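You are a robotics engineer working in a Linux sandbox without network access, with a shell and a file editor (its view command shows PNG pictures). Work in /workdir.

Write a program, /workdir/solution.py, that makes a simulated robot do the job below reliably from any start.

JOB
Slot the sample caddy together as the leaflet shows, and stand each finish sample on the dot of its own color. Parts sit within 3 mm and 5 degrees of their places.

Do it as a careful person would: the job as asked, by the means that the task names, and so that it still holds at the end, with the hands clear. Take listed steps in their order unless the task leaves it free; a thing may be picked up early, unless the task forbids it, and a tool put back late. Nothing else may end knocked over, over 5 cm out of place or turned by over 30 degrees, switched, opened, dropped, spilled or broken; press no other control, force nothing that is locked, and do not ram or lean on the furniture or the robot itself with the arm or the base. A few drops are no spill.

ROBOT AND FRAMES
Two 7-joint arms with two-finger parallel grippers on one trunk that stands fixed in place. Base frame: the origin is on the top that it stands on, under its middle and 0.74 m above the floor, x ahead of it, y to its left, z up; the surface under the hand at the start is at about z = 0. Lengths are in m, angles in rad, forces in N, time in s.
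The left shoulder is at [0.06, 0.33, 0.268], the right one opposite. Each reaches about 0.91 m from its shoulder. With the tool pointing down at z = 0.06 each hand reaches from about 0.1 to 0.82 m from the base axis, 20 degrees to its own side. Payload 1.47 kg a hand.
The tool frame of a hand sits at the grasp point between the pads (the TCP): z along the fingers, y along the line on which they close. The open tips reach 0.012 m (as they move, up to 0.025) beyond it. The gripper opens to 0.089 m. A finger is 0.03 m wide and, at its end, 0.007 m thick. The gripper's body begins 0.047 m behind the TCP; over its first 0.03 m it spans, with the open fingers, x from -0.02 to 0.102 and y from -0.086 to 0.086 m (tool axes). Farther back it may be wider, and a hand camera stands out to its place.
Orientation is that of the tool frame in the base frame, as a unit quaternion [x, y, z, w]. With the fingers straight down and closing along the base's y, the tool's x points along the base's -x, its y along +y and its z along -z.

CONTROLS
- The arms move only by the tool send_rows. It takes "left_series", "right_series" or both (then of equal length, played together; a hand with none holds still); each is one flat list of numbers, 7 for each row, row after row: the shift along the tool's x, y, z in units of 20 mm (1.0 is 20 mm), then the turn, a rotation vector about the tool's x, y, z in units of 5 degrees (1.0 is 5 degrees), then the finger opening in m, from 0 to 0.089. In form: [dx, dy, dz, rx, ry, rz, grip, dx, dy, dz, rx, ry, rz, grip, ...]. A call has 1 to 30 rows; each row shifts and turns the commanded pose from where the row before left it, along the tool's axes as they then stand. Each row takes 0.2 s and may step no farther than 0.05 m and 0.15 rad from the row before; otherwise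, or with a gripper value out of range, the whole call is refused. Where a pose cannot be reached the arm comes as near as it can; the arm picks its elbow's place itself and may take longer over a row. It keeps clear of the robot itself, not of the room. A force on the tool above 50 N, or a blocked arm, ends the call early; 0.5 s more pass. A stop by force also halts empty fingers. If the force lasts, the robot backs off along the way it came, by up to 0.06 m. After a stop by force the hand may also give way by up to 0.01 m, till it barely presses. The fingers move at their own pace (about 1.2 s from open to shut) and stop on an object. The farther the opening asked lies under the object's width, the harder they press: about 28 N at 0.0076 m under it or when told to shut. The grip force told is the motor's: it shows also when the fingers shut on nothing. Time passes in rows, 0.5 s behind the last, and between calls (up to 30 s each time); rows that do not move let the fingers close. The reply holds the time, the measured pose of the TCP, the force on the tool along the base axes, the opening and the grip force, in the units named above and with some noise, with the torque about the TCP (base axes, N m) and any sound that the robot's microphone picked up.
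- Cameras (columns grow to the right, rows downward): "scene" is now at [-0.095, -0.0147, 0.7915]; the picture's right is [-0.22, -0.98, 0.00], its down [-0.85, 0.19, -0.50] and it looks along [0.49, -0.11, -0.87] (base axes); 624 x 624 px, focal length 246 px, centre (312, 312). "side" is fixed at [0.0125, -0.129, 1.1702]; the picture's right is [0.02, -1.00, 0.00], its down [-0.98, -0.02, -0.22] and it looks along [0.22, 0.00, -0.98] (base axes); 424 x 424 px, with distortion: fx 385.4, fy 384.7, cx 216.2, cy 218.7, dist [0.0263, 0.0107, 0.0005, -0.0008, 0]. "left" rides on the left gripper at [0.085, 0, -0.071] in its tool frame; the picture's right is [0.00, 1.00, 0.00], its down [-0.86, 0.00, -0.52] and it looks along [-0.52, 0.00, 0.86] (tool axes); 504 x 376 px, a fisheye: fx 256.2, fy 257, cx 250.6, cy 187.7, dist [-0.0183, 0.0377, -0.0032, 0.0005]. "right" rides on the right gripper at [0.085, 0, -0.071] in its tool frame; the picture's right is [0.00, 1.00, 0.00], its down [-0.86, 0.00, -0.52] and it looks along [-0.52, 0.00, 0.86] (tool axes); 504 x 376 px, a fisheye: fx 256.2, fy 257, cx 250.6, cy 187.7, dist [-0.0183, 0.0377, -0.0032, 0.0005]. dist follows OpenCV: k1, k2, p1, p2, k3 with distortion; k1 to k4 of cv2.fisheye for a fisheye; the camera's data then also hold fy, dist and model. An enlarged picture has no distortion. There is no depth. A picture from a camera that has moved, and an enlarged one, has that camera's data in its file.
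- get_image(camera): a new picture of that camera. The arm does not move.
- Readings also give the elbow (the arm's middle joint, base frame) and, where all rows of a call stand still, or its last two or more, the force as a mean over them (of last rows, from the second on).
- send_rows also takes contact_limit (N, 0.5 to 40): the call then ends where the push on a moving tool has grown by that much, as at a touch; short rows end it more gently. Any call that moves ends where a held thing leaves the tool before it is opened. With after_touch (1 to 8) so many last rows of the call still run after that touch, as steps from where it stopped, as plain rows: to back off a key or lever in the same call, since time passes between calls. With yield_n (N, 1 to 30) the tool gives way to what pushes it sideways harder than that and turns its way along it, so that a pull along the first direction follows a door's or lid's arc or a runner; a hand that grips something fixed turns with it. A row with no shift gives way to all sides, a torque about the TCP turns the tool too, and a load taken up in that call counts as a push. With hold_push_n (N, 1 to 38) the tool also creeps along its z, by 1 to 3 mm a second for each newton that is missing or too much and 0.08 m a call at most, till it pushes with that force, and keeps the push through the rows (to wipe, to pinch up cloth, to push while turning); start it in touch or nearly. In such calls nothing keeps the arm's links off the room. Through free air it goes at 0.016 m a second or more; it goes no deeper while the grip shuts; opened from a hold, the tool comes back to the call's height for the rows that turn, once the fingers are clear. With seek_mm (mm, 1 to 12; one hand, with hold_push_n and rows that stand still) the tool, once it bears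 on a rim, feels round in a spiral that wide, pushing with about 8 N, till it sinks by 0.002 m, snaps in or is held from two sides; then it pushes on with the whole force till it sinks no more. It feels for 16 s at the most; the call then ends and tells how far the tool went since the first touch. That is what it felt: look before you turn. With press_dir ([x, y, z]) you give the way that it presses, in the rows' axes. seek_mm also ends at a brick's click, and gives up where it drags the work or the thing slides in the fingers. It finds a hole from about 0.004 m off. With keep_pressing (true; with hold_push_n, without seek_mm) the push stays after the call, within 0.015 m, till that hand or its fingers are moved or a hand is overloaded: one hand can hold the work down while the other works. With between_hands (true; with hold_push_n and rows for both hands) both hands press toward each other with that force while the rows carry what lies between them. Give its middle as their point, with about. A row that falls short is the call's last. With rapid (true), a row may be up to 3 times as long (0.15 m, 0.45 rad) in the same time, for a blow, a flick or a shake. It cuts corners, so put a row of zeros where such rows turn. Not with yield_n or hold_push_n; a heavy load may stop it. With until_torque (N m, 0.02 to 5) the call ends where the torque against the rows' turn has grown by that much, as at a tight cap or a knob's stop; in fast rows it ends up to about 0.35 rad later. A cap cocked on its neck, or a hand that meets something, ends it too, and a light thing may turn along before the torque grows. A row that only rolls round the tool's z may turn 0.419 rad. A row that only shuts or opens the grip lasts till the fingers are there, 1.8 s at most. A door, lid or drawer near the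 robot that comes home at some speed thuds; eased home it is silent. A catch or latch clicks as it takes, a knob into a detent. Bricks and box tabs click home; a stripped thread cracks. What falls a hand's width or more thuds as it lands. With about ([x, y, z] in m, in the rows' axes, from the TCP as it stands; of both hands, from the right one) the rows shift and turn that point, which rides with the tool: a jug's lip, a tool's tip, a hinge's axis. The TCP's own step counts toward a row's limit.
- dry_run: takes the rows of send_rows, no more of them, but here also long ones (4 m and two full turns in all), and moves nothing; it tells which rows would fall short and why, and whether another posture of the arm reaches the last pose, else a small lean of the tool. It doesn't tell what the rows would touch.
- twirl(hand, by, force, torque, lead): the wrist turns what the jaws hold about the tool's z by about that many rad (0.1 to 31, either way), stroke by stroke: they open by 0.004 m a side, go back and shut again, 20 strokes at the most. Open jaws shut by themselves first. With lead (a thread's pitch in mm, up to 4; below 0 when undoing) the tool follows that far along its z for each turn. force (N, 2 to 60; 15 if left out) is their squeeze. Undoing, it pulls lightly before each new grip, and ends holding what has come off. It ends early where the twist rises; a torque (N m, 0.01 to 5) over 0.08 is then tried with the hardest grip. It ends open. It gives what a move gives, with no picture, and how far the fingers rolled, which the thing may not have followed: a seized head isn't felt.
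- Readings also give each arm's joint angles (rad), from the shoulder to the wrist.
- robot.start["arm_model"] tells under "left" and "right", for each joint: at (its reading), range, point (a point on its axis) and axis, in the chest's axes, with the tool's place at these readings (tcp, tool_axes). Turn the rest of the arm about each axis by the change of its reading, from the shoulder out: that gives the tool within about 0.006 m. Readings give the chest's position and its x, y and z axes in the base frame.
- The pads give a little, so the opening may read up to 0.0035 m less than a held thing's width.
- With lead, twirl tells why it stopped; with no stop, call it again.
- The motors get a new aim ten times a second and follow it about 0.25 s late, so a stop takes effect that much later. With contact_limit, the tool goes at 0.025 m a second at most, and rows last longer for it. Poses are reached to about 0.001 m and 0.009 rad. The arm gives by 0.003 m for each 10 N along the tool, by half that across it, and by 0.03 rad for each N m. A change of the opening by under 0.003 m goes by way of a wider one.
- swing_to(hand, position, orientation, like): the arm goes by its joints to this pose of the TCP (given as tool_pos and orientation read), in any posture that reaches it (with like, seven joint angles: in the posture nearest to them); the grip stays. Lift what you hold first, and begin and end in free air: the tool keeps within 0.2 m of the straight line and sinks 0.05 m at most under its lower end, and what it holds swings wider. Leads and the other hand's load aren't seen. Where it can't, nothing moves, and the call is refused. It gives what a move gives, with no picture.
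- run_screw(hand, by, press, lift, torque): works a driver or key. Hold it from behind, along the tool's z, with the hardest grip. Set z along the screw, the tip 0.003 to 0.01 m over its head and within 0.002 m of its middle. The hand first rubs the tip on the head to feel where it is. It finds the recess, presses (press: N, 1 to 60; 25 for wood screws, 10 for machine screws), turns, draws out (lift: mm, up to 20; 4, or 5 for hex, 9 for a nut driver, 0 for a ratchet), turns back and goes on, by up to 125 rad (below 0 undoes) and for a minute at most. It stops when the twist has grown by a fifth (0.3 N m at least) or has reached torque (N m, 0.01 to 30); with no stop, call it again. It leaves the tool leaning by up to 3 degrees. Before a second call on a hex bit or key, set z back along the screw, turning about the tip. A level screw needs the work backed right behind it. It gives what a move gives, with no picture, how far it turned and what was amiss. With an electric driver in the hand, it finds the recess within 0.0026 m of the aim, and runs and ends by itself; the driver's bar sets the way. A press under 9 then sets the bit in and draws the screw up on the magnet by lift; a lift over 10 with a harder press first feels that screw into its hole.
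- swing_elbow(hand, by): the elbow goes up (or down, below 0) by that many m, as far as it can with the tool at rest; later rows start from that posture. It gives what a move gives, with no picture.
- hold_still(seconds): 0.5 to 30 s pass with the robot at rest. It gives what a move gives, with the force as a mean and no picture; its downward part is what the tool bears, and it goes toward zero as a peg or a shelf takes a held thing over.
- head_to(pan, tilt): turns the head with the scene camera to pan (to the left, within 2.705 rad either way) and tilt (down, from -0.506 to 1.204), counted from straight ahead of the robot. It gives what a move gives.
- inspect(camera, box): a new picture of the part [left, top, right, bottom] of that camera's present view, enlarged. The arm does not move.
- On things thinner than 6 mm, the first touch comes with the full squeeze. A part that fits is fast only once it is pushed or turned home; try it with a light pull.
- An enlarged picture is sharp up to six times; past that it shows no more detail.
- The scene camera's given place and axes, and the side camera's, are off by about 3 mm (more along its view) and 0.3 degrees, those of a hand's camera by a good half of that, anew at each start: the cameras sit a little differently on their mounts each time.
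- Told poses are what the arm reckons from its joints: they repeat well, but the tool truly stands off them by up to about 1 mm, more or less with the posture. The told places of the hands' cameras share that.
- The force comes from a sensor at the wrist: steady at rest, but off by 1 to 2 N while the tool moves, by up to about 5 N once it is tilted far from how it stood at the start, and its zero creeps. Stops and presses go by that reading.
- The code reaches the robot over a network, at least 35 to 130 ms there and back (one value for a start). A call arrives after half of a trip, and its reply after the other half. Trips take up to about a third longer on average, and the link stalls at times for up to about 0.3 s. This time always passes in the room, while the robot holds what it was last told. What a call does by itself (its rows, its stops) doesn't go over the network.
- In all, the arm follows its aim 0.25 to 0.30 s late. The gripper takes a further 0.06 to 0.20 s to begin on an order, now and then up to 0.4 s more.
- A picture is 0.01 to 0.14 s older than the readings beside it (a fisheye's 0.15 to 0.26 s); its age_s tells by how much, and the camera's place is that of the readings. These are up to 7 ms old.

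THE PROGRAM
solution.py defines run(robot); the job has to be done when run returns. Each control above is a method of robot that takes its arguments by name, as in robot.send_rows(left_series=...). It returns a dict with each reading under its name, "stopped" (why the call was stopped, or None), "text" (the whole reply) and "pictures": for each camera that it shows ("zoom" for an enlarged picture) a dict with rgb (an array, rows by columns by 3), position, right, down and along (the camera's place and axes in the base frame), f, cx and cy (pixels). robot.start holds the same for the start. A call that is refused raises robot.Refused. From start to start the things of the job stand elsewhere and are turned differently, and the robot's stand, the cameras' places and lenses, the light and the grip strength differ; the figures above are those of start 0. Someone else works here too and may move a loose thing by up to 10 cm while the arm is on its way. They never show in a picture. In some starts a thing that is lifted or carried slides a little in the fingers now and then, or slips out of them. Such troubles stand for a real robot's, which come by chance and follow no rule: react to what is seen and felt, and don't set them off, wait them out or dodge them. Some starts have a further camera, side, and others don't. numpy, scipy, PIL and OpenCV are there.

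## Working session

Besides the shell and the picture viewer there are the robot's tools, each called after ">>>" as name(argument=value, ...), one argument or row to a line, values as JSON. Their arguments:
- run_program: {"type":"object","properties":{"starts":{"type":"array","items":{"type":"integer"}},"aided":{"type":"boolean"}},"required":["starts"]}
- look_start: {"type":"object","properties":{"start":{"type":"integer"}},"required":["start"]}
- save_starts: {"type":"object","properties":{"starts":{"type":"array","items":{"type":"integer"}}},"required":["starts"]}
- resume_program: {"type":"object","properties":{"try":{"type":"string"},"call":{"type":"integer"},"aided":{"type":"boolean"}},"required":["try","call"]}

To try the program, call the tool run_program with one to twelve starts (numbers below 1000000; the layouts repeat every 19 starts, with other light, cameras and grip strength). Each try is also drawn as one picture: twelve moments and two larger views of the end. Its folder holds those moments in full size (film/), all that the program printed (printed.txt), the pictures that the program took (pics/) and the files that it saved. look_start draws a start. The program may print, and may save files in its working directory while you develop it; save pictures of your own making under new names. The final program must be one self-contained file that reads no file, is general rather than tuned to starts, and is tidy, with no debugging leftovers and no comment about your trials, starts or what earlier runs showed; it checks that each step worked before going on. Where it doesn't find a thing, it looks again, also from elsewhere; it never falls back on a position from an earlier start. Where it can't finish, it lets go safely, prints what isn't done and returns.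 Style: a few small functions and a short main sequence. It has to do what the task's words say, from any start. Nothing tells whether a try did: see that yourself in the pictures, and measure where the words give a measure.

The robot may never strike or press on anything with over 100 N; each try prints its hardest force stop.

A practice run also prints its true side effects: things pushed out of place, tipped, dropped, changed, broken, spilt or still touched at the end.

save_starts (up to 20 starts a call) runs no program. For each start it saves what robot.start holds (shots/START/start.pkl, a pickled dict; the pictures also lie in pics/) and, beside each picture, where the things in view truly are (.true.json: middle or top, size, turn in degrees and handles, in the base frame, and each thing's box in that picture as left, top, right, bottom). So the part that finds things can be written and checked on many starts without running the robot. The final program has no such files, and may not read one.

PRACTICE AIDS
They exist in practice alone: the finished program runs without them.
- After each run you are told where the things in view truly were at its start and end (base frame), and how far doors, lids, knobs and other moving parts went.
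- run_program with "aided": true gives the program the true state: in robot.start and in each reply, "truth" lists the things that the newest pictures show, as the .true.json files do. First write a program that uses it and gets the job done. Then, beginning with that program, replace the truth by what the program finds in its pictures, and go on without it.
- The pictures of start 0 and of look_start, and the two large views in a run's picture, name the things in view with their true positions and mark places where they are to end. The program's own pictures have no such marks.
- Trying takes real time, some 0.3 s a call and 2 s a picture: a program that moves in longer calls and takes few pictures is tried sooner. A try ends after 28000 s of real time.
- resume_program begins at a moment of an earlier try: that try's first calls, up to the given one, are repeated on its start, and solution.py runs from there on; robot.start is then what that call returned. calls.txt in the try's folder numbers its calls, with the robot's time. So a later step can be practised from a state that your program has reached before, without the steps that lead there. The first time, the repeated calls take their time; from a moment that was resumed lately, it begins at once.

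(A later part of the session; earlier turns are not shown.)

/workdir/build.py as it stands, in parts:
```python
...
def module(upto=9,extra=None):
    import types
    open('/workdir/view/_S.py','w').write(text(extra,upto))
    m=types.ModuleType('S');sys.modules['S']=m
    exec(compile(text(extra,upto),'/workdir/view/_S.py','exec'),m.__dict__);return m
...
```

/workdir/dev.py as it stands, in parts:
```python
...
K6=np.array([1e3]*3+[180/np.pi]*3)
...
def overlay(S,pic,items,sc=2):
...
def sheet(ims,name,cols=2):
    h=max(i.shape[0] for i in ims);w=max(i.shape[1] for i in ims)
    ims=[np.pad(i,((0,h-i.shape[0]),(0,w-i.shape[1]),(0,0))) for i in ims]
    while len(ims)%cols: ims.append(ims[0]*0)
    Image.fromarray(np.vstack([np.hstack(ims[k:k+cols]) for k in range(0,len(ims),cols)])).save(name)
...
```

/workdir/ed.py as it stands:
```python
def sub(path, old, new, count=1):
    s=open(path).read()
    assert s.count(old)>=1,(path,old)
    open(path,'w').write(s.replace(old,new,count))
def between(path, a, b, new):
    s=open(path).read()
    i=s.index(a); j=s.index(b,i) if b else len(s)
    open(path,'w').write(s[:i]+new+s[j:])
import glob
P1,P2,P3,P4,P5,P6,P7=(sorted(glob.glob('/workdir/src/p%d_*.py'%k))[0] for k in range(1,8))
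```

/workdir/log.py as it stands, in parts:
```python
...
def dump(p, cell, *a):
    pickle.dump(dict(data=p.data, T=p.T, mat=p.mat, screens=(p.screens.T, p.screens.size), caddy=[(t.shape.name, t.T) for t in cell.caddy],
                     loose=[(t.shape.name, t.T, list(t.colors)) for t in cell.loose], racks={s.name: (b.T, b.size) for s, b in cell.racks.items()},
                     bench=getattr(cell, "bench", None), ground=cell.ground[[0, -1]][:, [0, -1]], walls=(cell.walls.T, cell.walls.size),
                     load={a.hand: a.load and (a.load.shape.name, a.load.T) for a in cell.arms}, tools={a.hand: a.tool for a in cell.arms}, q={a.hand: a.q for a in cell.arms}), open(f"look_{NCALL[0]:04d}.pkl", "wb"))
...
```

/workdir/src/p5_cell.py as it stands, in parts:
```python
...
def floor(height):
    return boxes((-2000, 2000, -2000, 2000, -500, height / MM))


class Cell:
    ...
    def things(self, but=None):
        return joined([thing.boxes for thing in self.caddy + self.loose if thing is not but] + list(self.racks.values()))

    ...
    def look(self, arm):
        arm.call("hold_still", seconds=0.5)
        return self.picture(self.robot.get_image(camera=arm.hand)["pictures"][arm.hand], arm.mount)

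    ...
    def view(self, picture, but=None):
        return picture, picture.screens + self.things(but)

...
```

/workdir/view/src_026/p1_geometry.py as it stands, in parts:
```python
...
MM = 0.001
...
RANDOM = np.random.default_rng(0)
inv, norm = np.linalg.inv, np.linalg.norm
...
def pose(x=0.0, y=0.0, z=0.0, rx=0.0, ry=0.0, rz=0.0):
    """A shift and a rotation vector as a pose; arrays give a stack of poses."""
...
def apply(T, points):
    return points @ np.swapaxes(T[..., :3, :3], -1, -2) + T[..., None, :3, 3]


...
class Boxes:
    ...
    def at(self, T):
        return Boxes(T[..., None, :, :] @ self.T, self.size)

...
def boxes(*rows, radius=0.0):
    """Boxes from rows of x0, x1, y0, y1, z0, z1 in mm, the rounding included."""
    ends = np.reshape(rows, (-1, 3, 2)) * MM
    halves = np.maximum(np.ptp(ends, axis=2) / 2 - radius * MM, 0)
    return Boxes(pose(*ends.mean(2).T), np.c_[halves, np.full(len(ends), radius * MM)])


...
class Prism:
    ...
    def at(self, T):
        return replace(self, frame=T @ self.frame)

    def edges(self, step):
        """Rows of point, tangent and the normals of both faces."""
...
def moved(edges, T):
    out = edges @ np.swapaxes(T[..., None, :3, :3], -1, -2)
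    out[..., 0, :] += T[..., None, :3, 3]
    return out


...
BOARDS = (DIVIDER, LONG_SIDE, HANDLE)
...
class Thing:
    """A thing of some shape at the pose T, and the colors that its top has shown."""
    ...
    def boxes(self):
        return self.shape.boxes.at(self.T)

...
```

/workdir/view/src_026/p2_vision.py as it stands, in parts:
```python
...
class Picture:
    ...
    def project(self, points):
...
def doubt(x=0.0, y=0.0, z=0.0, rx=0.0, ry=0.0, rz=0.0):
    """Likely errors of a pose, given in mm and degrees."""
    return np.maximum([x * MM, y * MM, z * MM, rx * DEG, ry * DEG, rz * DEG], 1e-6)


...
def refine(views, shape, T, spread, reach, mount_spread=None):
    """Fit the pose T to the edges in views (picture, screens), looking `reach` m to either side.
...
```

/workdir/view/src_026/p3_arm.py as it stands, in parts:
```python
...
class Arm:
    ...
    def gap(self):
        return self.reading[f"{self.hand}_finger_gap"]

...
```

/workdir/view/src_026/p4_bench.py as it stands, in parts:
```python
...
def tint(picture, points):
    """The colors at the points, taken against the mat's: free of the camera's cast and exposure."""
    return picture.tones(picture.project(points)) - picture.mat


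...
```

View /workdir/view/a.png

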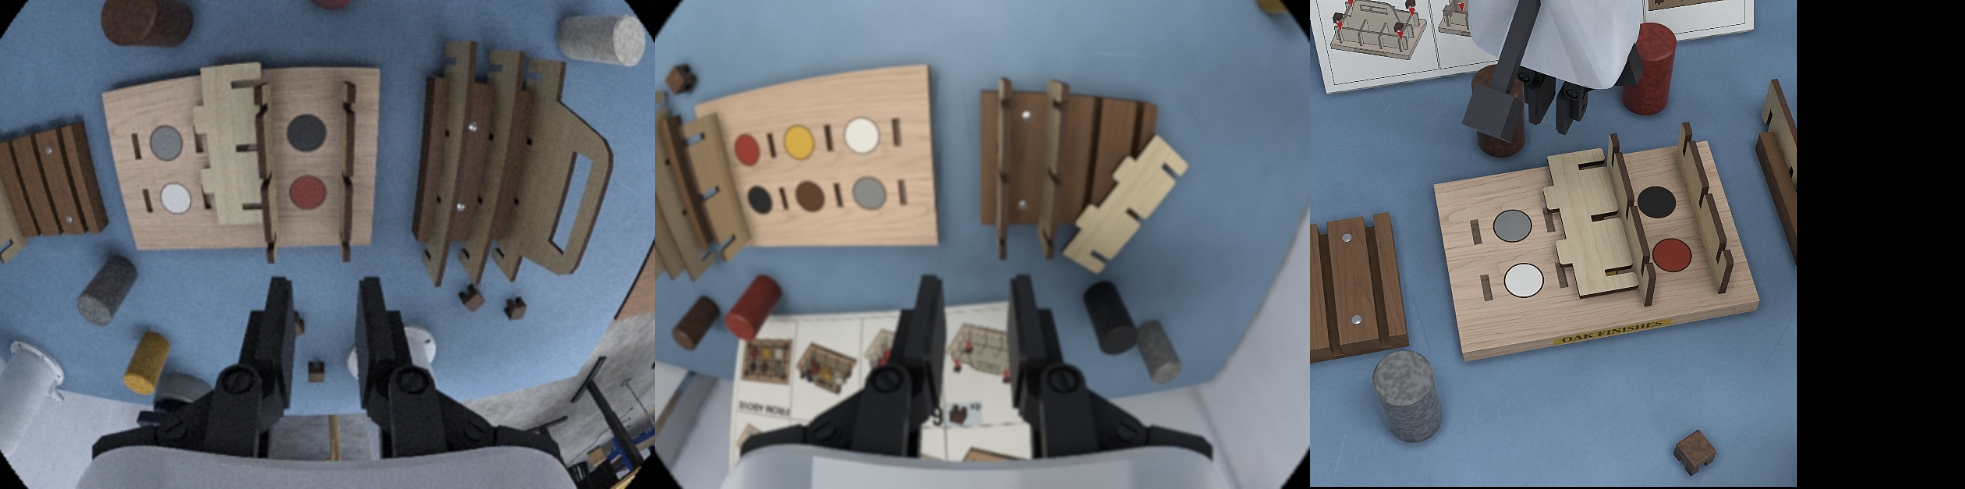

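```bash
cd /workdir && cat bdrop.py; for r in 026_start{104,105,106,101,102,95,97,92} 024_start94; do echo $r $(ls runs/$r/look_* | tail -6 | sed 's/.*look_//; s/.pkl//'); done; ls runs/026_start104 | grep -v look_ | head -20
cat > t_x.py <<'E'
import glob,numpy as np,cv2,dev,build
S=build.module()
ims=[]
for f in ['027_start115/look_0157','027_start118/look_0085','027_start115/look_0153']:
    p,c=dev.look(S,f'runs/{f}.pkl')
    t=np.log(cv2.GaussianBlur(p.rgb,(0,0),1.5))-p.mat
    a=np.clip((t[...,0]-t[...,1]-0.1)/0.4,0,1);b=np.clip((t[...,1]-t[...,2]-0.1)/0.5,0,1)
    im=np.hstack([cv2.applyColorMap((x*255).astype(np.uint8),cv2.COLORMAP_JET)[...,::-1] for x in (a,b)])
    ims.append(cv2.resize(im,None,fx=376/im.shape[0],fy=376/im.shape[0]))
dev.sheet(ims,'view/a.png',1)
E
python3 t_x.py
```

```text
# ---- development: let one board slip on the way to its seat and take pictures of where it lands
B_RNG = np.random.default_rng()
B_STEP = int(B_RNG.choice([0, 1, 2, 3, 0, 1, 2, 3, 4, 5, 6]))
B_STOP = True
_put3 = put
def put(c, taken):
    arm, thing = taken.arm, taken.thing
    if len(c.caddy) - 1 != B_STEP or getattr(c, "slipped", False): return _put3(c, taken)
    c.slipped = True
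    way = best_way(c, arm, thing, c.base.T @ taken.seats, replace(taken.grip, opening=taken.grip.release))
    if thing.shape is DIVIDER and B_RNG.random() < 0.5:
        c.travel(arm, way.posture)
        home, height = line_up(c, way, inv(c.base.T) @ way.T), B_RNG.uniform(0.02, 0.15)
        arm.move(pose(z=height) @ home)
        arm.move(opening=0.01)
        say("DROPPED", thing.shape.name, "step", B_STEP, "from", round(height * 1e3))
    else:
        share = B_RNG.uniform(0.05, 0.8)
        q = arm.q + (way.posture - arm.q) * share
        arm.swing(q)
        ahead = arm.tool_at(q + (way.posture - q) * 0.05)[:3, 3] - arm.aim[:3, 3]
        arm.move(shifted(arm.aim, unit(ahead * [1, 1, 0]) * 0.1), opening=0.012, step=0.025)
        say("DROPPED", thing.shape.name, "step", B_STEP, "in swing", round(share, 2))
    arm.move(pose(z=0.26 - arm.aim[2, 3]) @ arm.aim)
    arm.move(opening=0)
    if B_STOP:
        arm.load = None
        arm.move(opening=0.085)
        mid = pose(*(arm.aim[:2, 3]), rz=heading(c.base.T))
        for dx, dy, rz in ((0, 0.08, 0), (0, -0.08, 0), (-0.03, 0, np.pi / 2)):
            T = mid @ pose(dx, dy, 0.23, rz=rz) @ DOWN
            q, cost = arm.postures_for(np.array([T, T @ pose(rz=np.pi)])[:, None], arm.hand_boxes(arm.gap), c.room(arm))
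            with suppress(Failed):
                if np.isfinite(cost.min()): c.travel(arm, q[cost.argmin()]); c.look(arm)
        c.park(arm); c.zoom(mid)
        print([l for l in LOG if "DROPPED" in l]); raise SystemExit
    raise Failed("forced slip")
026_start104 0047 0051 0062 0066 0069 0071
026_start105 0048 0052 0065 0068 0071 0073
026_start106 0197 0201 0212 0215 0218 0220
026_start101 0202 0206 0217 0220 0223 0225
026_start102 0166 0170 0181 0184 0187 0189
026_start95 0094 0098 0109 0112 0115 0117
026_start97 0119 0123 0134 0137 0140 0142
026_start92 0145 0149 0160 0164 0167 0169
024_start94 0181 0184 0188 0192 0196 0200
calls.txt
film
film.png
log.txt
pics
printed.txt
solution.py
state_00_43.pkl
```

View /workdir/view/a.png

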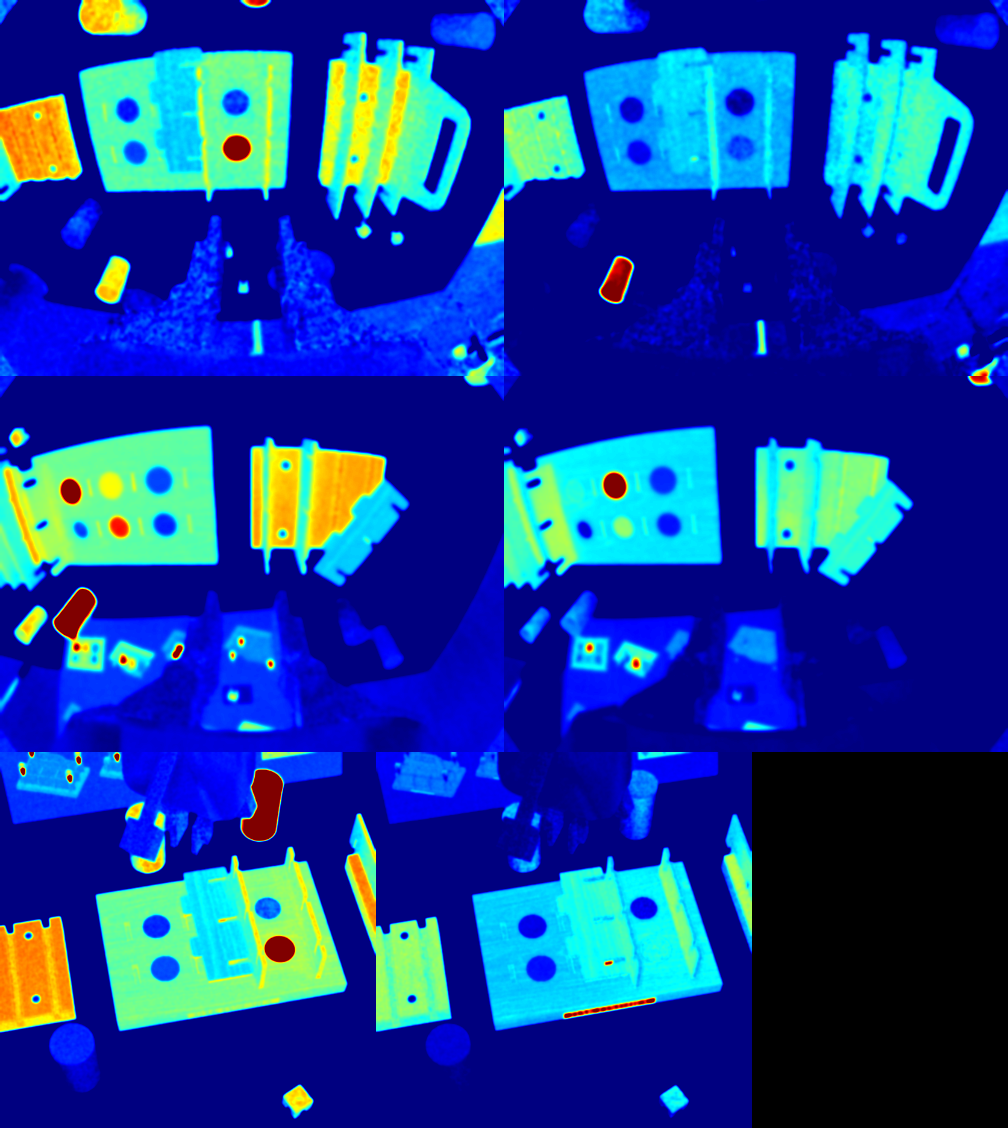

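```bash
cd /workdir && cat > t_x.py <<'E'
import glob,numpy as np,cv2,dev,build
S=build.module()
ims=[]
F=[sorted(glob.glob(f'runs/026_start{s}/look_*'))[-3] for s in (104,105,106,101,102,95,97,92)]+['runs/027_start115/look_0157.pkl','runs/027_start118/look_0085.pkl']
for f in F:
    p,c=dev.look(S,f)
    t=np.log(p.rgb)-p.mat
    rg,gb=t[...,0]-t[...,1],t[...,1]-t[...,2]
    m=(gb>rg)&(rg>0.17)&(gb<1.8*rg)
    im=np.asarray(p.data['rgb'],np.uint8);o=(im*0.4).astype(np.uint8);o[m]=(0,255,0)
    ims.append(np.hstack([im,o])[:300])
dev.sheet(ims,'view/a.png',2)
E
python3 t_x.py
```

```text
(no output)
```

View /workdir/view/a.png

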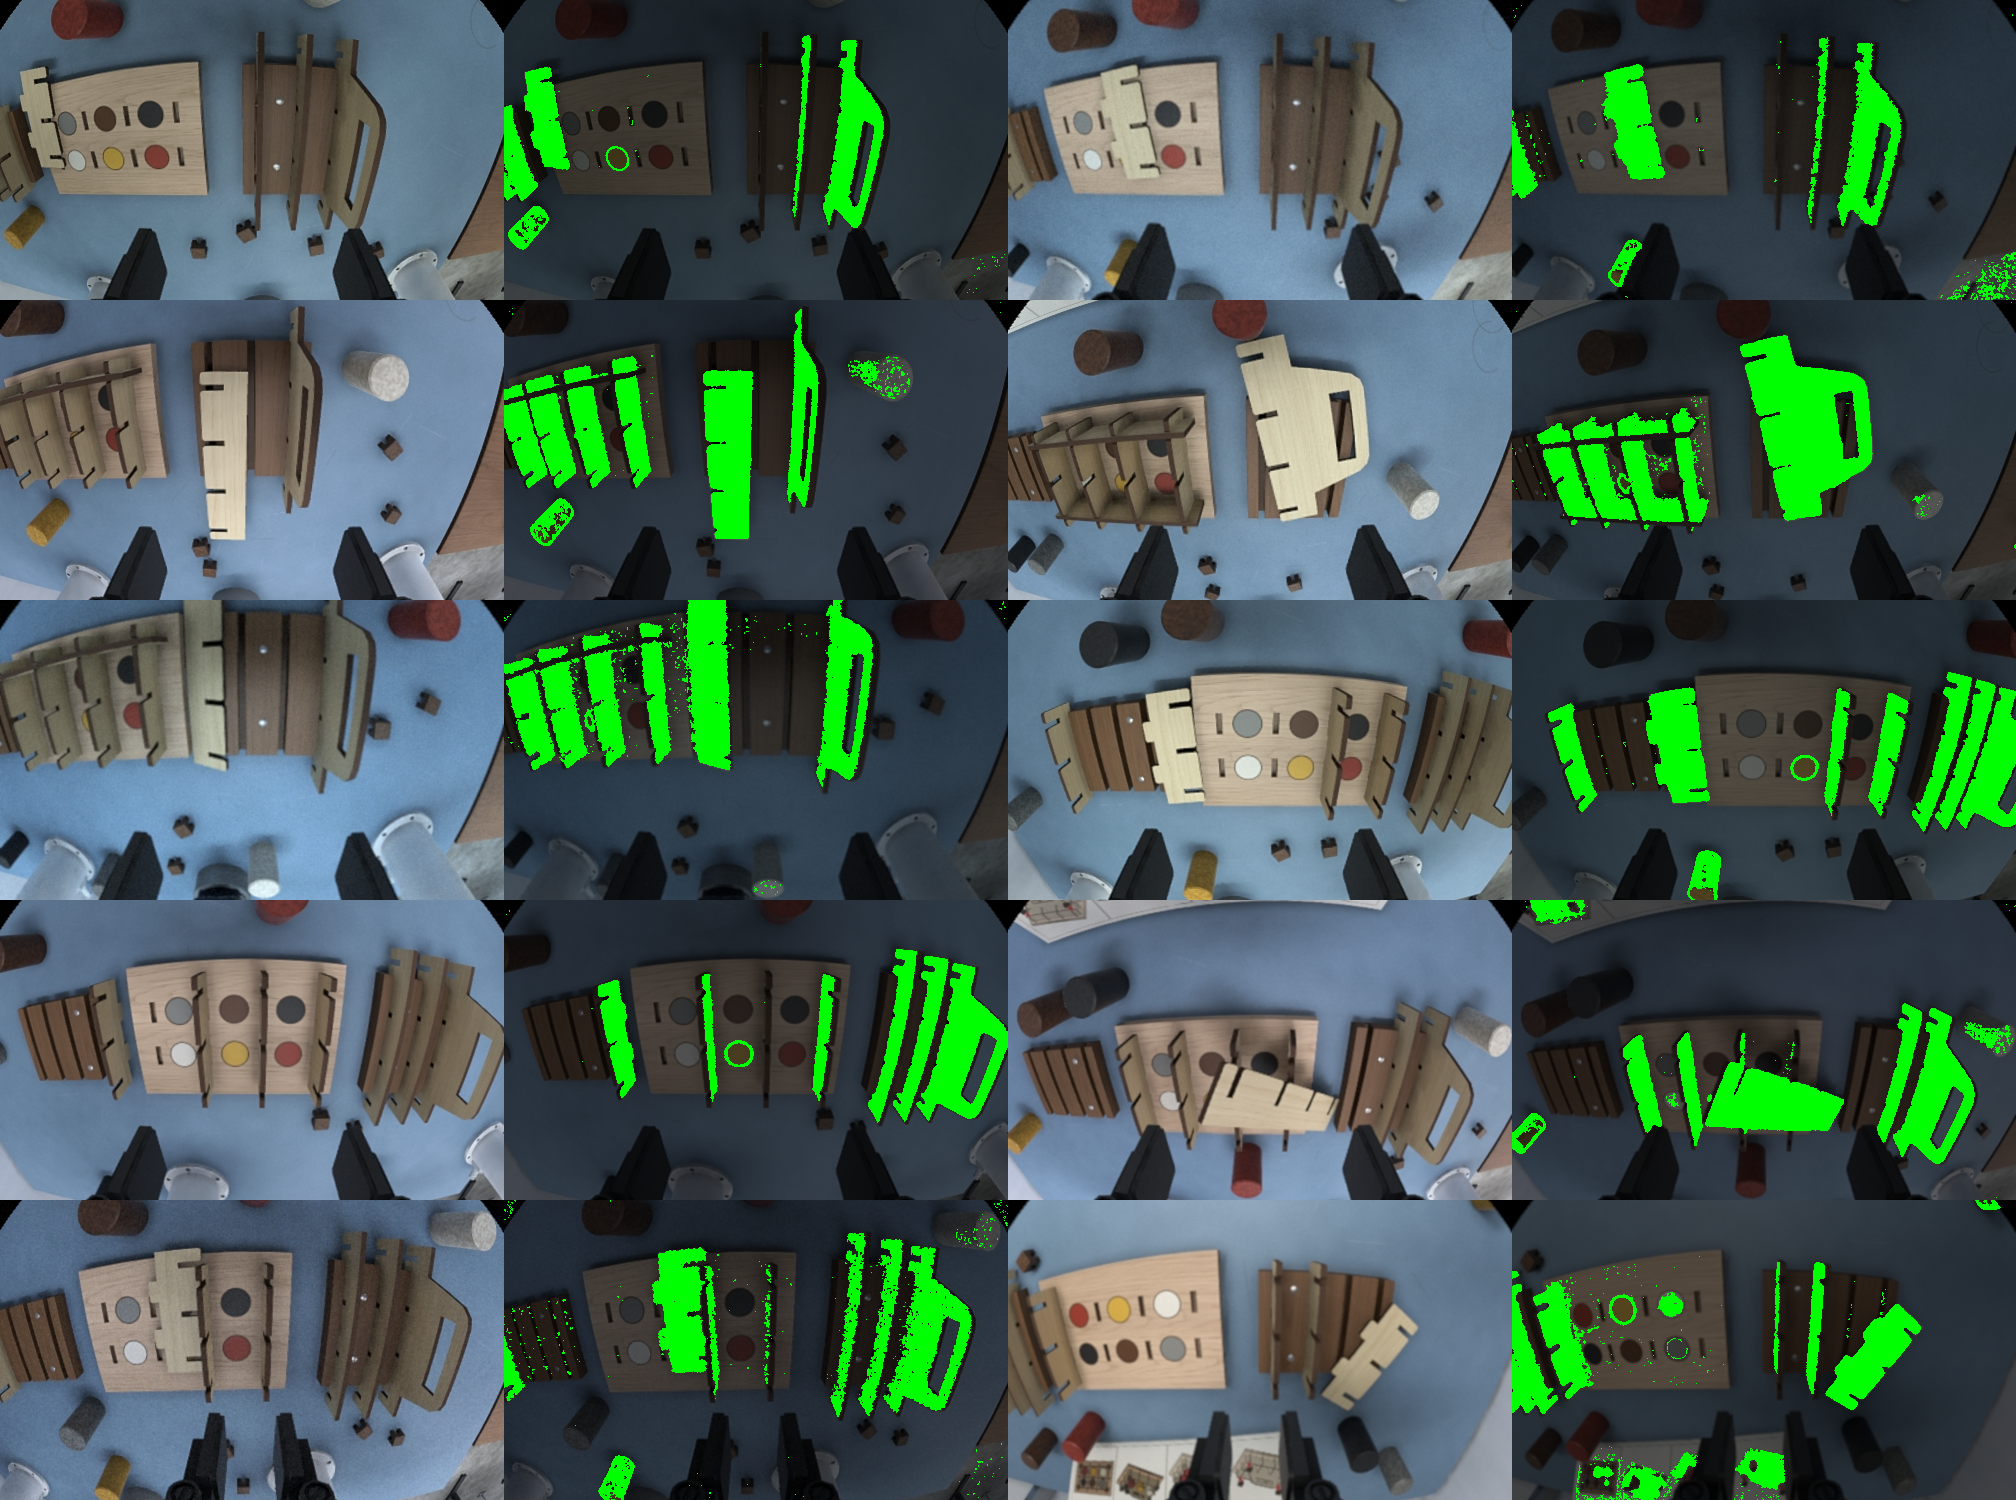

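```bash
cd /workdir && cat >> src/p4_bench.py <<'E'


def is_plywood(picture, points):
    """Which points show the face of a board: it is yellower than the base and the racks."""
    red, green, blue = np.moveaxis(tint(picture, points), -1, 0)
    return (red - green > 0.17) & (green - blue > red - green) & (green - blue < 1.8 * (red - green))


def find_board(views, shape, near, known):
    """Fit a board that lies or leans somewhere about the point `near`, clear of the known things.

    A swarm of random poses closes in on those that have plywood inside their outline and none outside."""
    rim = shape.edges[shape.edges[:, 3, 1] > 0.9]
    rim, centred = rim[::len(rim) // 40], pose(z=-0.025)
    spots = RANDOM.uniform([-0.2, -0.2, 0], [0.2, 0.2, 0.09], (200000, 3)) + near * [1, 1, 0]
    spots = RANDOM.permutation(spots[np.argsort(-sum(is_plywood(picture, spots) for picture, _ in views))[:8000]])
    roll, pitch, yaw = RANDOM.normal([np.pi / 2, 0, 0], [0.7, 0.2, 10], (len(spots), 3)).T
    poses = pose(*spots.T, rz=yaw) @ pose(ry=pitch) @ pose(rx=roll) @ centred
    for size in np.geomspace(12, 1.5, 8):
        inside, outside = (apply(poses, (rim[:, 0] + way * size * MM * rim[:, 2]) * [1, 0, 1]) for way in (-1, 1))
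        scores = sum(is_plywood(picture, inside).mean(1) - 0.5 * is_plywood(picture, outside).mean(1) for picture, _ in views)
        scores -= shape.boxes.at(poses).gap(known) < -size * MM - 2 * MM
        best = poses[np.argsort(-scores)[:60]]
        steps = RANDOM.normal(size=(60, 40, 6)) * doubt(*[0.6 * size] * 3, size, 0.4 * size, 0.4 * size)
        poses = (best[:, None] @ inv(centred) @ pose(*np.moveaxis(steps, -1, 0)) @ centred).reshape(-1, 4, 4)
    starts = best[0] @ inv(centred) @ pose(ry=np.array([0, np.pi])) @ centred
    return max((refine(views, shape, T, doubt(3, 3, 3, 3, 3, 3), 4 * MM) for T in starts), key=lambda fit: fit.closeness)
E
cat > t_fb.py <<'E'
import glob,numpy as np,cv2,dev,build,time,sys,pickle
S=build.module()
from dev import K6
def case(s):
    F=sorted(glob.glob(f'runs/026_start{s}/look_*'))[-4:-1]
    ps=[dev.look(S,f) for f in F];c=ps[0][1]
    shape=[S.DIVIDER]*4+[S.LONG_SIDE]*2+[S.HANDLE];shape=shape[len(c.caddy)-1]
    hand=[h for h in ('left','right') if c.d['tools'][h][2,3]<0.4][0]
    near=(ps[0][1].d['tools'][hand][:3,3]+ps[1][1].d['tools'][hand][:3,3])/2
    return c,[p for p,_ in ps],shape,near
if __name__=='__main__':
    ims=[];out={}
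    for s in (104,105,106,101,102,95,97,92):
        c,ps,shape,near=case(s)
        views=[c.view(p) for p in ps]
        fits=[]
        for k in range(int(sys.argv[1])):
            t=time.time();f=S.find_board(views,shape,near,c.things()+S.floor(0));fits.append(f)
            print(s,shape.name,S.Thing(shape,f.T).middle*1e3,'x',f.T[:3,0],'n',f.T[:3,1],f'share {f.share:.2f} shown {f.shown:.2f} close {f.closeness:.2f} t {time.time()-t:.1f}')
        f=max(fits,key=lambda f:f.closeness);out[s]=f.T
        ims.append(dev.overlay(S,ps[1],[(shape,f.T,views[1][1])],1)[:300])
    dev.sheet(ims,'view/a.png',4);pickle.dump(out,open('view/fallen.pkl','wb'))
E
OMP_NUM_THREADS=1 python3 t_fb.py 3
```

```text
104 short divider [ 372.56 -112.48   61.13] x [-0.99  0.1   0.  ] n [0.1  0.99 0.08] share 0.36 shown 0.59 close 0.28 t 1.3
104 short divider [ 375.01 -112.25   61.25] x [-0.99  0.1  -0.01] n [-0.1  -0.99 -0.08] share 0.36 shown 0.61 close 0.30 t 1.2
104 short divider [ 374.57 -111.75   60.36] x [-1.    0.1  -0.02] n [-0.09 -0.98 -0.15] share 0.38 shown 0.60 close 0.32 t 1.2
105 short divider [368.69   3.33  23.74] x [ 1.   -0.05  0.  ] n [-0.  0.  1.] share 0.90 shown 1.00 close 0.82 t 0.9
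105 short divider [368.69   3.33  23.74] x [ 1.   -0.05  0.  ] n [-0.  0.  1.] share 0.90 shown 1.00 close 0.82 t 1.1
105 short divider [368.69   3.34  23.74] x [ 1.   -0.05  0.  ] n [-0.  0.  1.] share 0.90 shown 1.00 close 0.81 t 1.1
106 long side [315.47 -31.57  27.58] x [ 0.99 -0.13  0.  ] n [-0.    0.01  1.  ] share 0.81 shown 0.98 close 0.79 t 1.2
106 long side [315.45 -31.66  27.54] x [ 0.99 -0.13  0.  ] n [-0.    0.01  1.  ] share 0.80 shown 0.98 close 0.79 t 1.2
106 long side [315.48 -31.53  27.6 ] x [ 0.99 -0.13  0.  ] n [-0.    0.01  1.  ] share 0.81 shown 0.98 close 0.79 t 1.2
101 handle panel [414.92 -53.37  28.11] x [ 0.99  0.15 -0.  ] n [-0.  0.  1.] share 0.81 shown 0.98 close 0.78 t 2.1
101 handle panel [414.92 -53.37  28.11] x [ 0.99  0.15 -0.  ] n [-0.  0.  1.] share 0.81 shown 0.98 close 0.78 t 1.7
101 handle panel [414.92 -53.37  28.1 ] x [ 0.99  0.15 -0.  ] n [-0.  0.  1.] share 0.81 shown 0.98 close 0.78 t 2.0
102 long side [350.89 -38.41  15.25] x [-0.99  0.11  0.  ] n [0.06 0.49 0.87] share 0.93 shown 0.77 close 0.83 t 1.0
102 long side [350.89 -38.42  15.25] x [-0.99  0.11  0.  ] n [0.06 0.49 0.87] share 0.93 shown 0.77 close 0.83 t 1.4
102 long side [350.89 -38.42  15.24] x [-0.99  0.11  0.  ] n [0.06 0.49 0.87] share 0.93 shown 0.77 close 0.83 t 1.2
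95 short divider [366.62  15.61  25.64] x [ 1.   -0.06 -0.  ] n [-0.   -0.09  1.  ] share 0.88 shown 1.00 close 0.76 t 1.0
95 short divider [366.61  15.61  25.61] x [ 1.   -0.06 -0.  ] n [-0.   -0.09  1.  ] share 0.88 shown 1.00 close 0.76 t 0.9
95 short divider [366.64  15.62  25.7 ] x [ 1.   -0.06 -0.  ] n [-0.   -0.09  1.  ] share 0.88 shown 1.00 close 0.76 t 0.9
97 short divider [342.92  66.6   99.31] x [1.   0.01 0.09] n [-0.05 -0.78  0.63] share 0.49 shown 0.92 close 0.35 t 1.0
97 short divider [347.61  53.77  82.7 ] x [-0.99  0.14  0.03] n [-0.12 -0.95  0.29] share 0.30 shown 0.91 close 0.26 t 1.0
97 short divider [311.17  70.84  94.45] x [-0.58 -0.39 -0.72] n [-0.17 -0.8   0.57] share 0.27 shown 0.96 close 0.23 t 0.9
92 long side [387.42 -19.47 118.55] x [0.64 0.67 0.39] n [-0.72  0.34  0.6 ] share 0.30 shown 0.90 close 0.24 t 1.1
92 long side [386.83  11.7   93.18] x [ 0.31  0.95 -0.02] n [ 0.18 -0.04  0.98] share 0.21 shown 0.95 close 0.18 t 1.1
92 long side [396.41  70.38  78.7 ] x [-0.59 -0.55 -0.58] n [-0.   -0.72  0.69] share 0.78 shown 0.99 close 0.61 t 1.1
```

```bash
cd /workdir && python3 - <<'E'
from ed import *
between(P4,'def is_plywood(',None,'''def is_plywood(picture, points):
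    """Which points show the face of a board: it is yellower than the base and the racks."""
    red, green, blue = np.moveaxis(tint(picture, points), -1, 0)
    return (red - green > 0.17) & (green - blue > red - green) & (green - blue < 1.8 * (red - green))


def without(picture, things):
    """The picture with these things painted out."""
    picture = copy.deepcopy(picture)
    for thing in things:
        outline = cv2.convexHull(picture.project(apply(thing.T, thing.shape.edges[:, 0])).astype(np.int32))
        cv2.fillConvexPoly(picture.rgb, outline, np.exp(picture.mat).tolist())
    return picture


def swarm(pictures, shape, near):
    """The pose of a board that lies or leans about the point `near`.

    A swarm of random poses closes in on those that have plywood inside their outline and none outside."""
    def plywood(points):
        return sum(is_plywood(picture, points) for picture in pictures)

    rim, middle = shape.edges[shape.edges[:, 3, 1] > 0.9], pose(z=0.025)
    rim = moved(rim[::len(rim) // 40], inv(middle)) * [1, 0, 1]
    spots = near * [1, 1, 0] + RANDOM.uniform([-0.2, -0.2, 0], [0.2, 0.2, 0.1], (200000, 3))
    spots = spots[np.argsort(-plywood(spots))[:8000]]
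    roll, pitch, yaw = RANDOM.normal([np.pi / 2, 0, 0], [0.7, 0.3, 10], (len(spots), 3)).T
    poses = pose(*spots.T, rz=yaw) @ pose(ry=pitch) @ pose(rx=roll)
    for size in np.geomspace(12, 1.5, 14):
        inside, outside = (plywood(apply(poses, rim[:, 0] + way * size * MM * rim[:, 2])).mean(1) for way in (-1, 1))
        best = poses[np.argsort(outside / 2 - inside)[:60]]
        steps = RANDOM.normal(size=(60, 40, 6)) * doubt(*size * np.array([0.6, 0.6, 0.6, 1, 0.4, 0.4]))
        poses = (best[:, None] @ pose(*np.moveaxis(steps, -1, 0)) @ pose(ry=np.arange(40) * np.pi)).reshape(-1, 4, 4)
    return best[0] @ inv(middle)


def find_board(views, shape, near, known):
    """The best of a few fits of a fallen board, apart from the known things."""
    pictures = [without(picture, [thing for thing in known if thing.shape in BOARDS]) for picture, _ in views]
    fits = [refine(views, shape, swarm(pictures, shape, near), doubt(3, 3, 3, 3, 3, 3), 4 * MM) for _ in range(3)]
    return max(fits, key=lambda fit: fit.closeness)
''')
E
sed -i 's/c.things()+S.floor(0))/c.caddy+c.loose)/' t_fb.py; OMP_NUM_THREADS=1 python3 t_fb.py 3
```

```text
104 short divider [453.25 270.1   22.48] x [ 0.98 -0.17 -0.  ] n [ 0. -0.  1.] share 0.94 shown 0.48 close 0.87 t 3.0
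104 short divider [453.25 270.12  22.44] x [ 0.98 -0.17 -0.  ] n [ 0. -0.  1.] share 0.94 shown 0.48 close 0.87 t 3.1
104 short divider [453.25 270.12  22.45] x [ 0.98 -0.17 -0.  ] n [ 0. -0.  1.] share 0.94 shown 0.48 close 0.88 t 2.9
105 short divider [368.69   3.33  23.75] x [ 1.   -0.05  0.  ] n [-0.  0.  1.] share 0.90 shown 1.00 close 0.82 t 3.0
105 short divider [368.69   3.33  23.74] x [ 1.   -0.05  0.  ] n [-0.    0.01  1.  ] share 0.90 shown 1.00 close 0.82 t 2.9
105 short divider [368.69   3.33  23.74] x [ 1.   -0.05  0.  ] n [-0.    0.01  1.  ] share 0.90 shown 1.00 close 0.82 t 2.9
106 long side [315.48 -31.52  27.61] x [ 0.99 -0.13  0.  ] n [-0.    0.01  1.  ] share 0.81 shown 0.98 close 0.79 t 3.2
106 long side [315.47 -31.53  27.59] x [ 0.99 -0.13  0.  ] n [-0.    0.01  1.  ] share 0.81 shown 0.98 close 0.79 t 3.1
106 long side [315.47 -31.58  27.58] x [ 0.99 -0.13  0.  ] n [-0.    0.01  1.  ] share 0.81 shown 0.98 close 0.79 t 3.0
101 handle panel [414.92 -53.36  28.12] x [ 0.99  0.15 -0.  ] n [-0.  0.  1.] share 0.81 shown 0.98 close 0.78 t 3.4
101 handle panel [414.92 -53.36  28.11] x [ 0.99  0.15 -0.  ] n [-0.  0.  1.] share 0.81 shown 0.98 close 0.78 t 3.2
101 handle panel [414.92 -53.37  28.1 ] x [ 0.99  0.15 -0.  ] n [-0.    0.01  1.  ] share 0.81 shown 0.98 close 0.78 t 2.8
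102 long side [350.88 -38.43  15.21] x [-0.99  0.11  0.  ] n [0.06 0.49 0.87] share 0.93 shown 0.77 close 0.83 t 2.7
102 long side [350.89 -38.42  15.23] x [-0.99  0.11  0.  ] n [0.06 0.49 0.87] share 0.93 shown 0.77 close 0.83 t 2.7
102 long side [350.89 -38.42  15.23] x [-0.99  0.11  0.  ] n [0.06 0.49 0.87] share 0.93 shown 0.77 close 0.83 t 3.1
95 short divider [366.63  15.61  25.65] x [ 1.   -0.06 -0.  ] n [-0.   -0.09  1.  ] share 0.88 shown 0.99 close 0.76 t 3.8
95 short divider [366.61  15.61  25.6 ] x [ 1.   -0.06 -0.  ] n [-0.   -0.09  1.  ] share 0.87 shown 1.00 close 0.76 t 3.5
95 short divider [366.63  15.61  25.65] x [ 1.   -0.06 -0.  ] n [-0.   -0.09  1.  ] share 0.88 shown 0.99 close 0.76 t 3.0
97 short divider [369.36 364.65  30.82] x [ 0.99 -0.11 -0.01] n [0.11 0.99 0.01] share 0.92 shown 1.00 close 0.79 t 2.9
97 short divider [369.39 364.89  30.92] x [ 0.99 -0.11 -0.01] n [0.11 0.99 0.02] share 0.95 shown 1.00 close 0.77 t 3.5
97 short divider [369.36 364.65  30.76] x [ 0.99 -0.11 -0.01] n [0.11 0.99 0.01] share 0.92 shown 1.00 close 0.79 t 3.4
92 long side [391.77  63.45  75.23] x [-0.59 -0.51 -0.62] n [-0.03 -0.76  0.65] share 0.59 shown 0.91 close 0.48 t 3.0
92 long side [388.34  60.41  72.  ] x [0.59 0.51 0.62] n [-0.02 -0.76  0.65] share 0.44 shown 0.86 close 0.40 t 3.2
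92 long side [384.69  56.62  68.74] x [-0.59 -0.52 -0.62] n [-0.04 -0.75  0.66] share 0.56 shown 0.94 close 0.45 t 3.3
```

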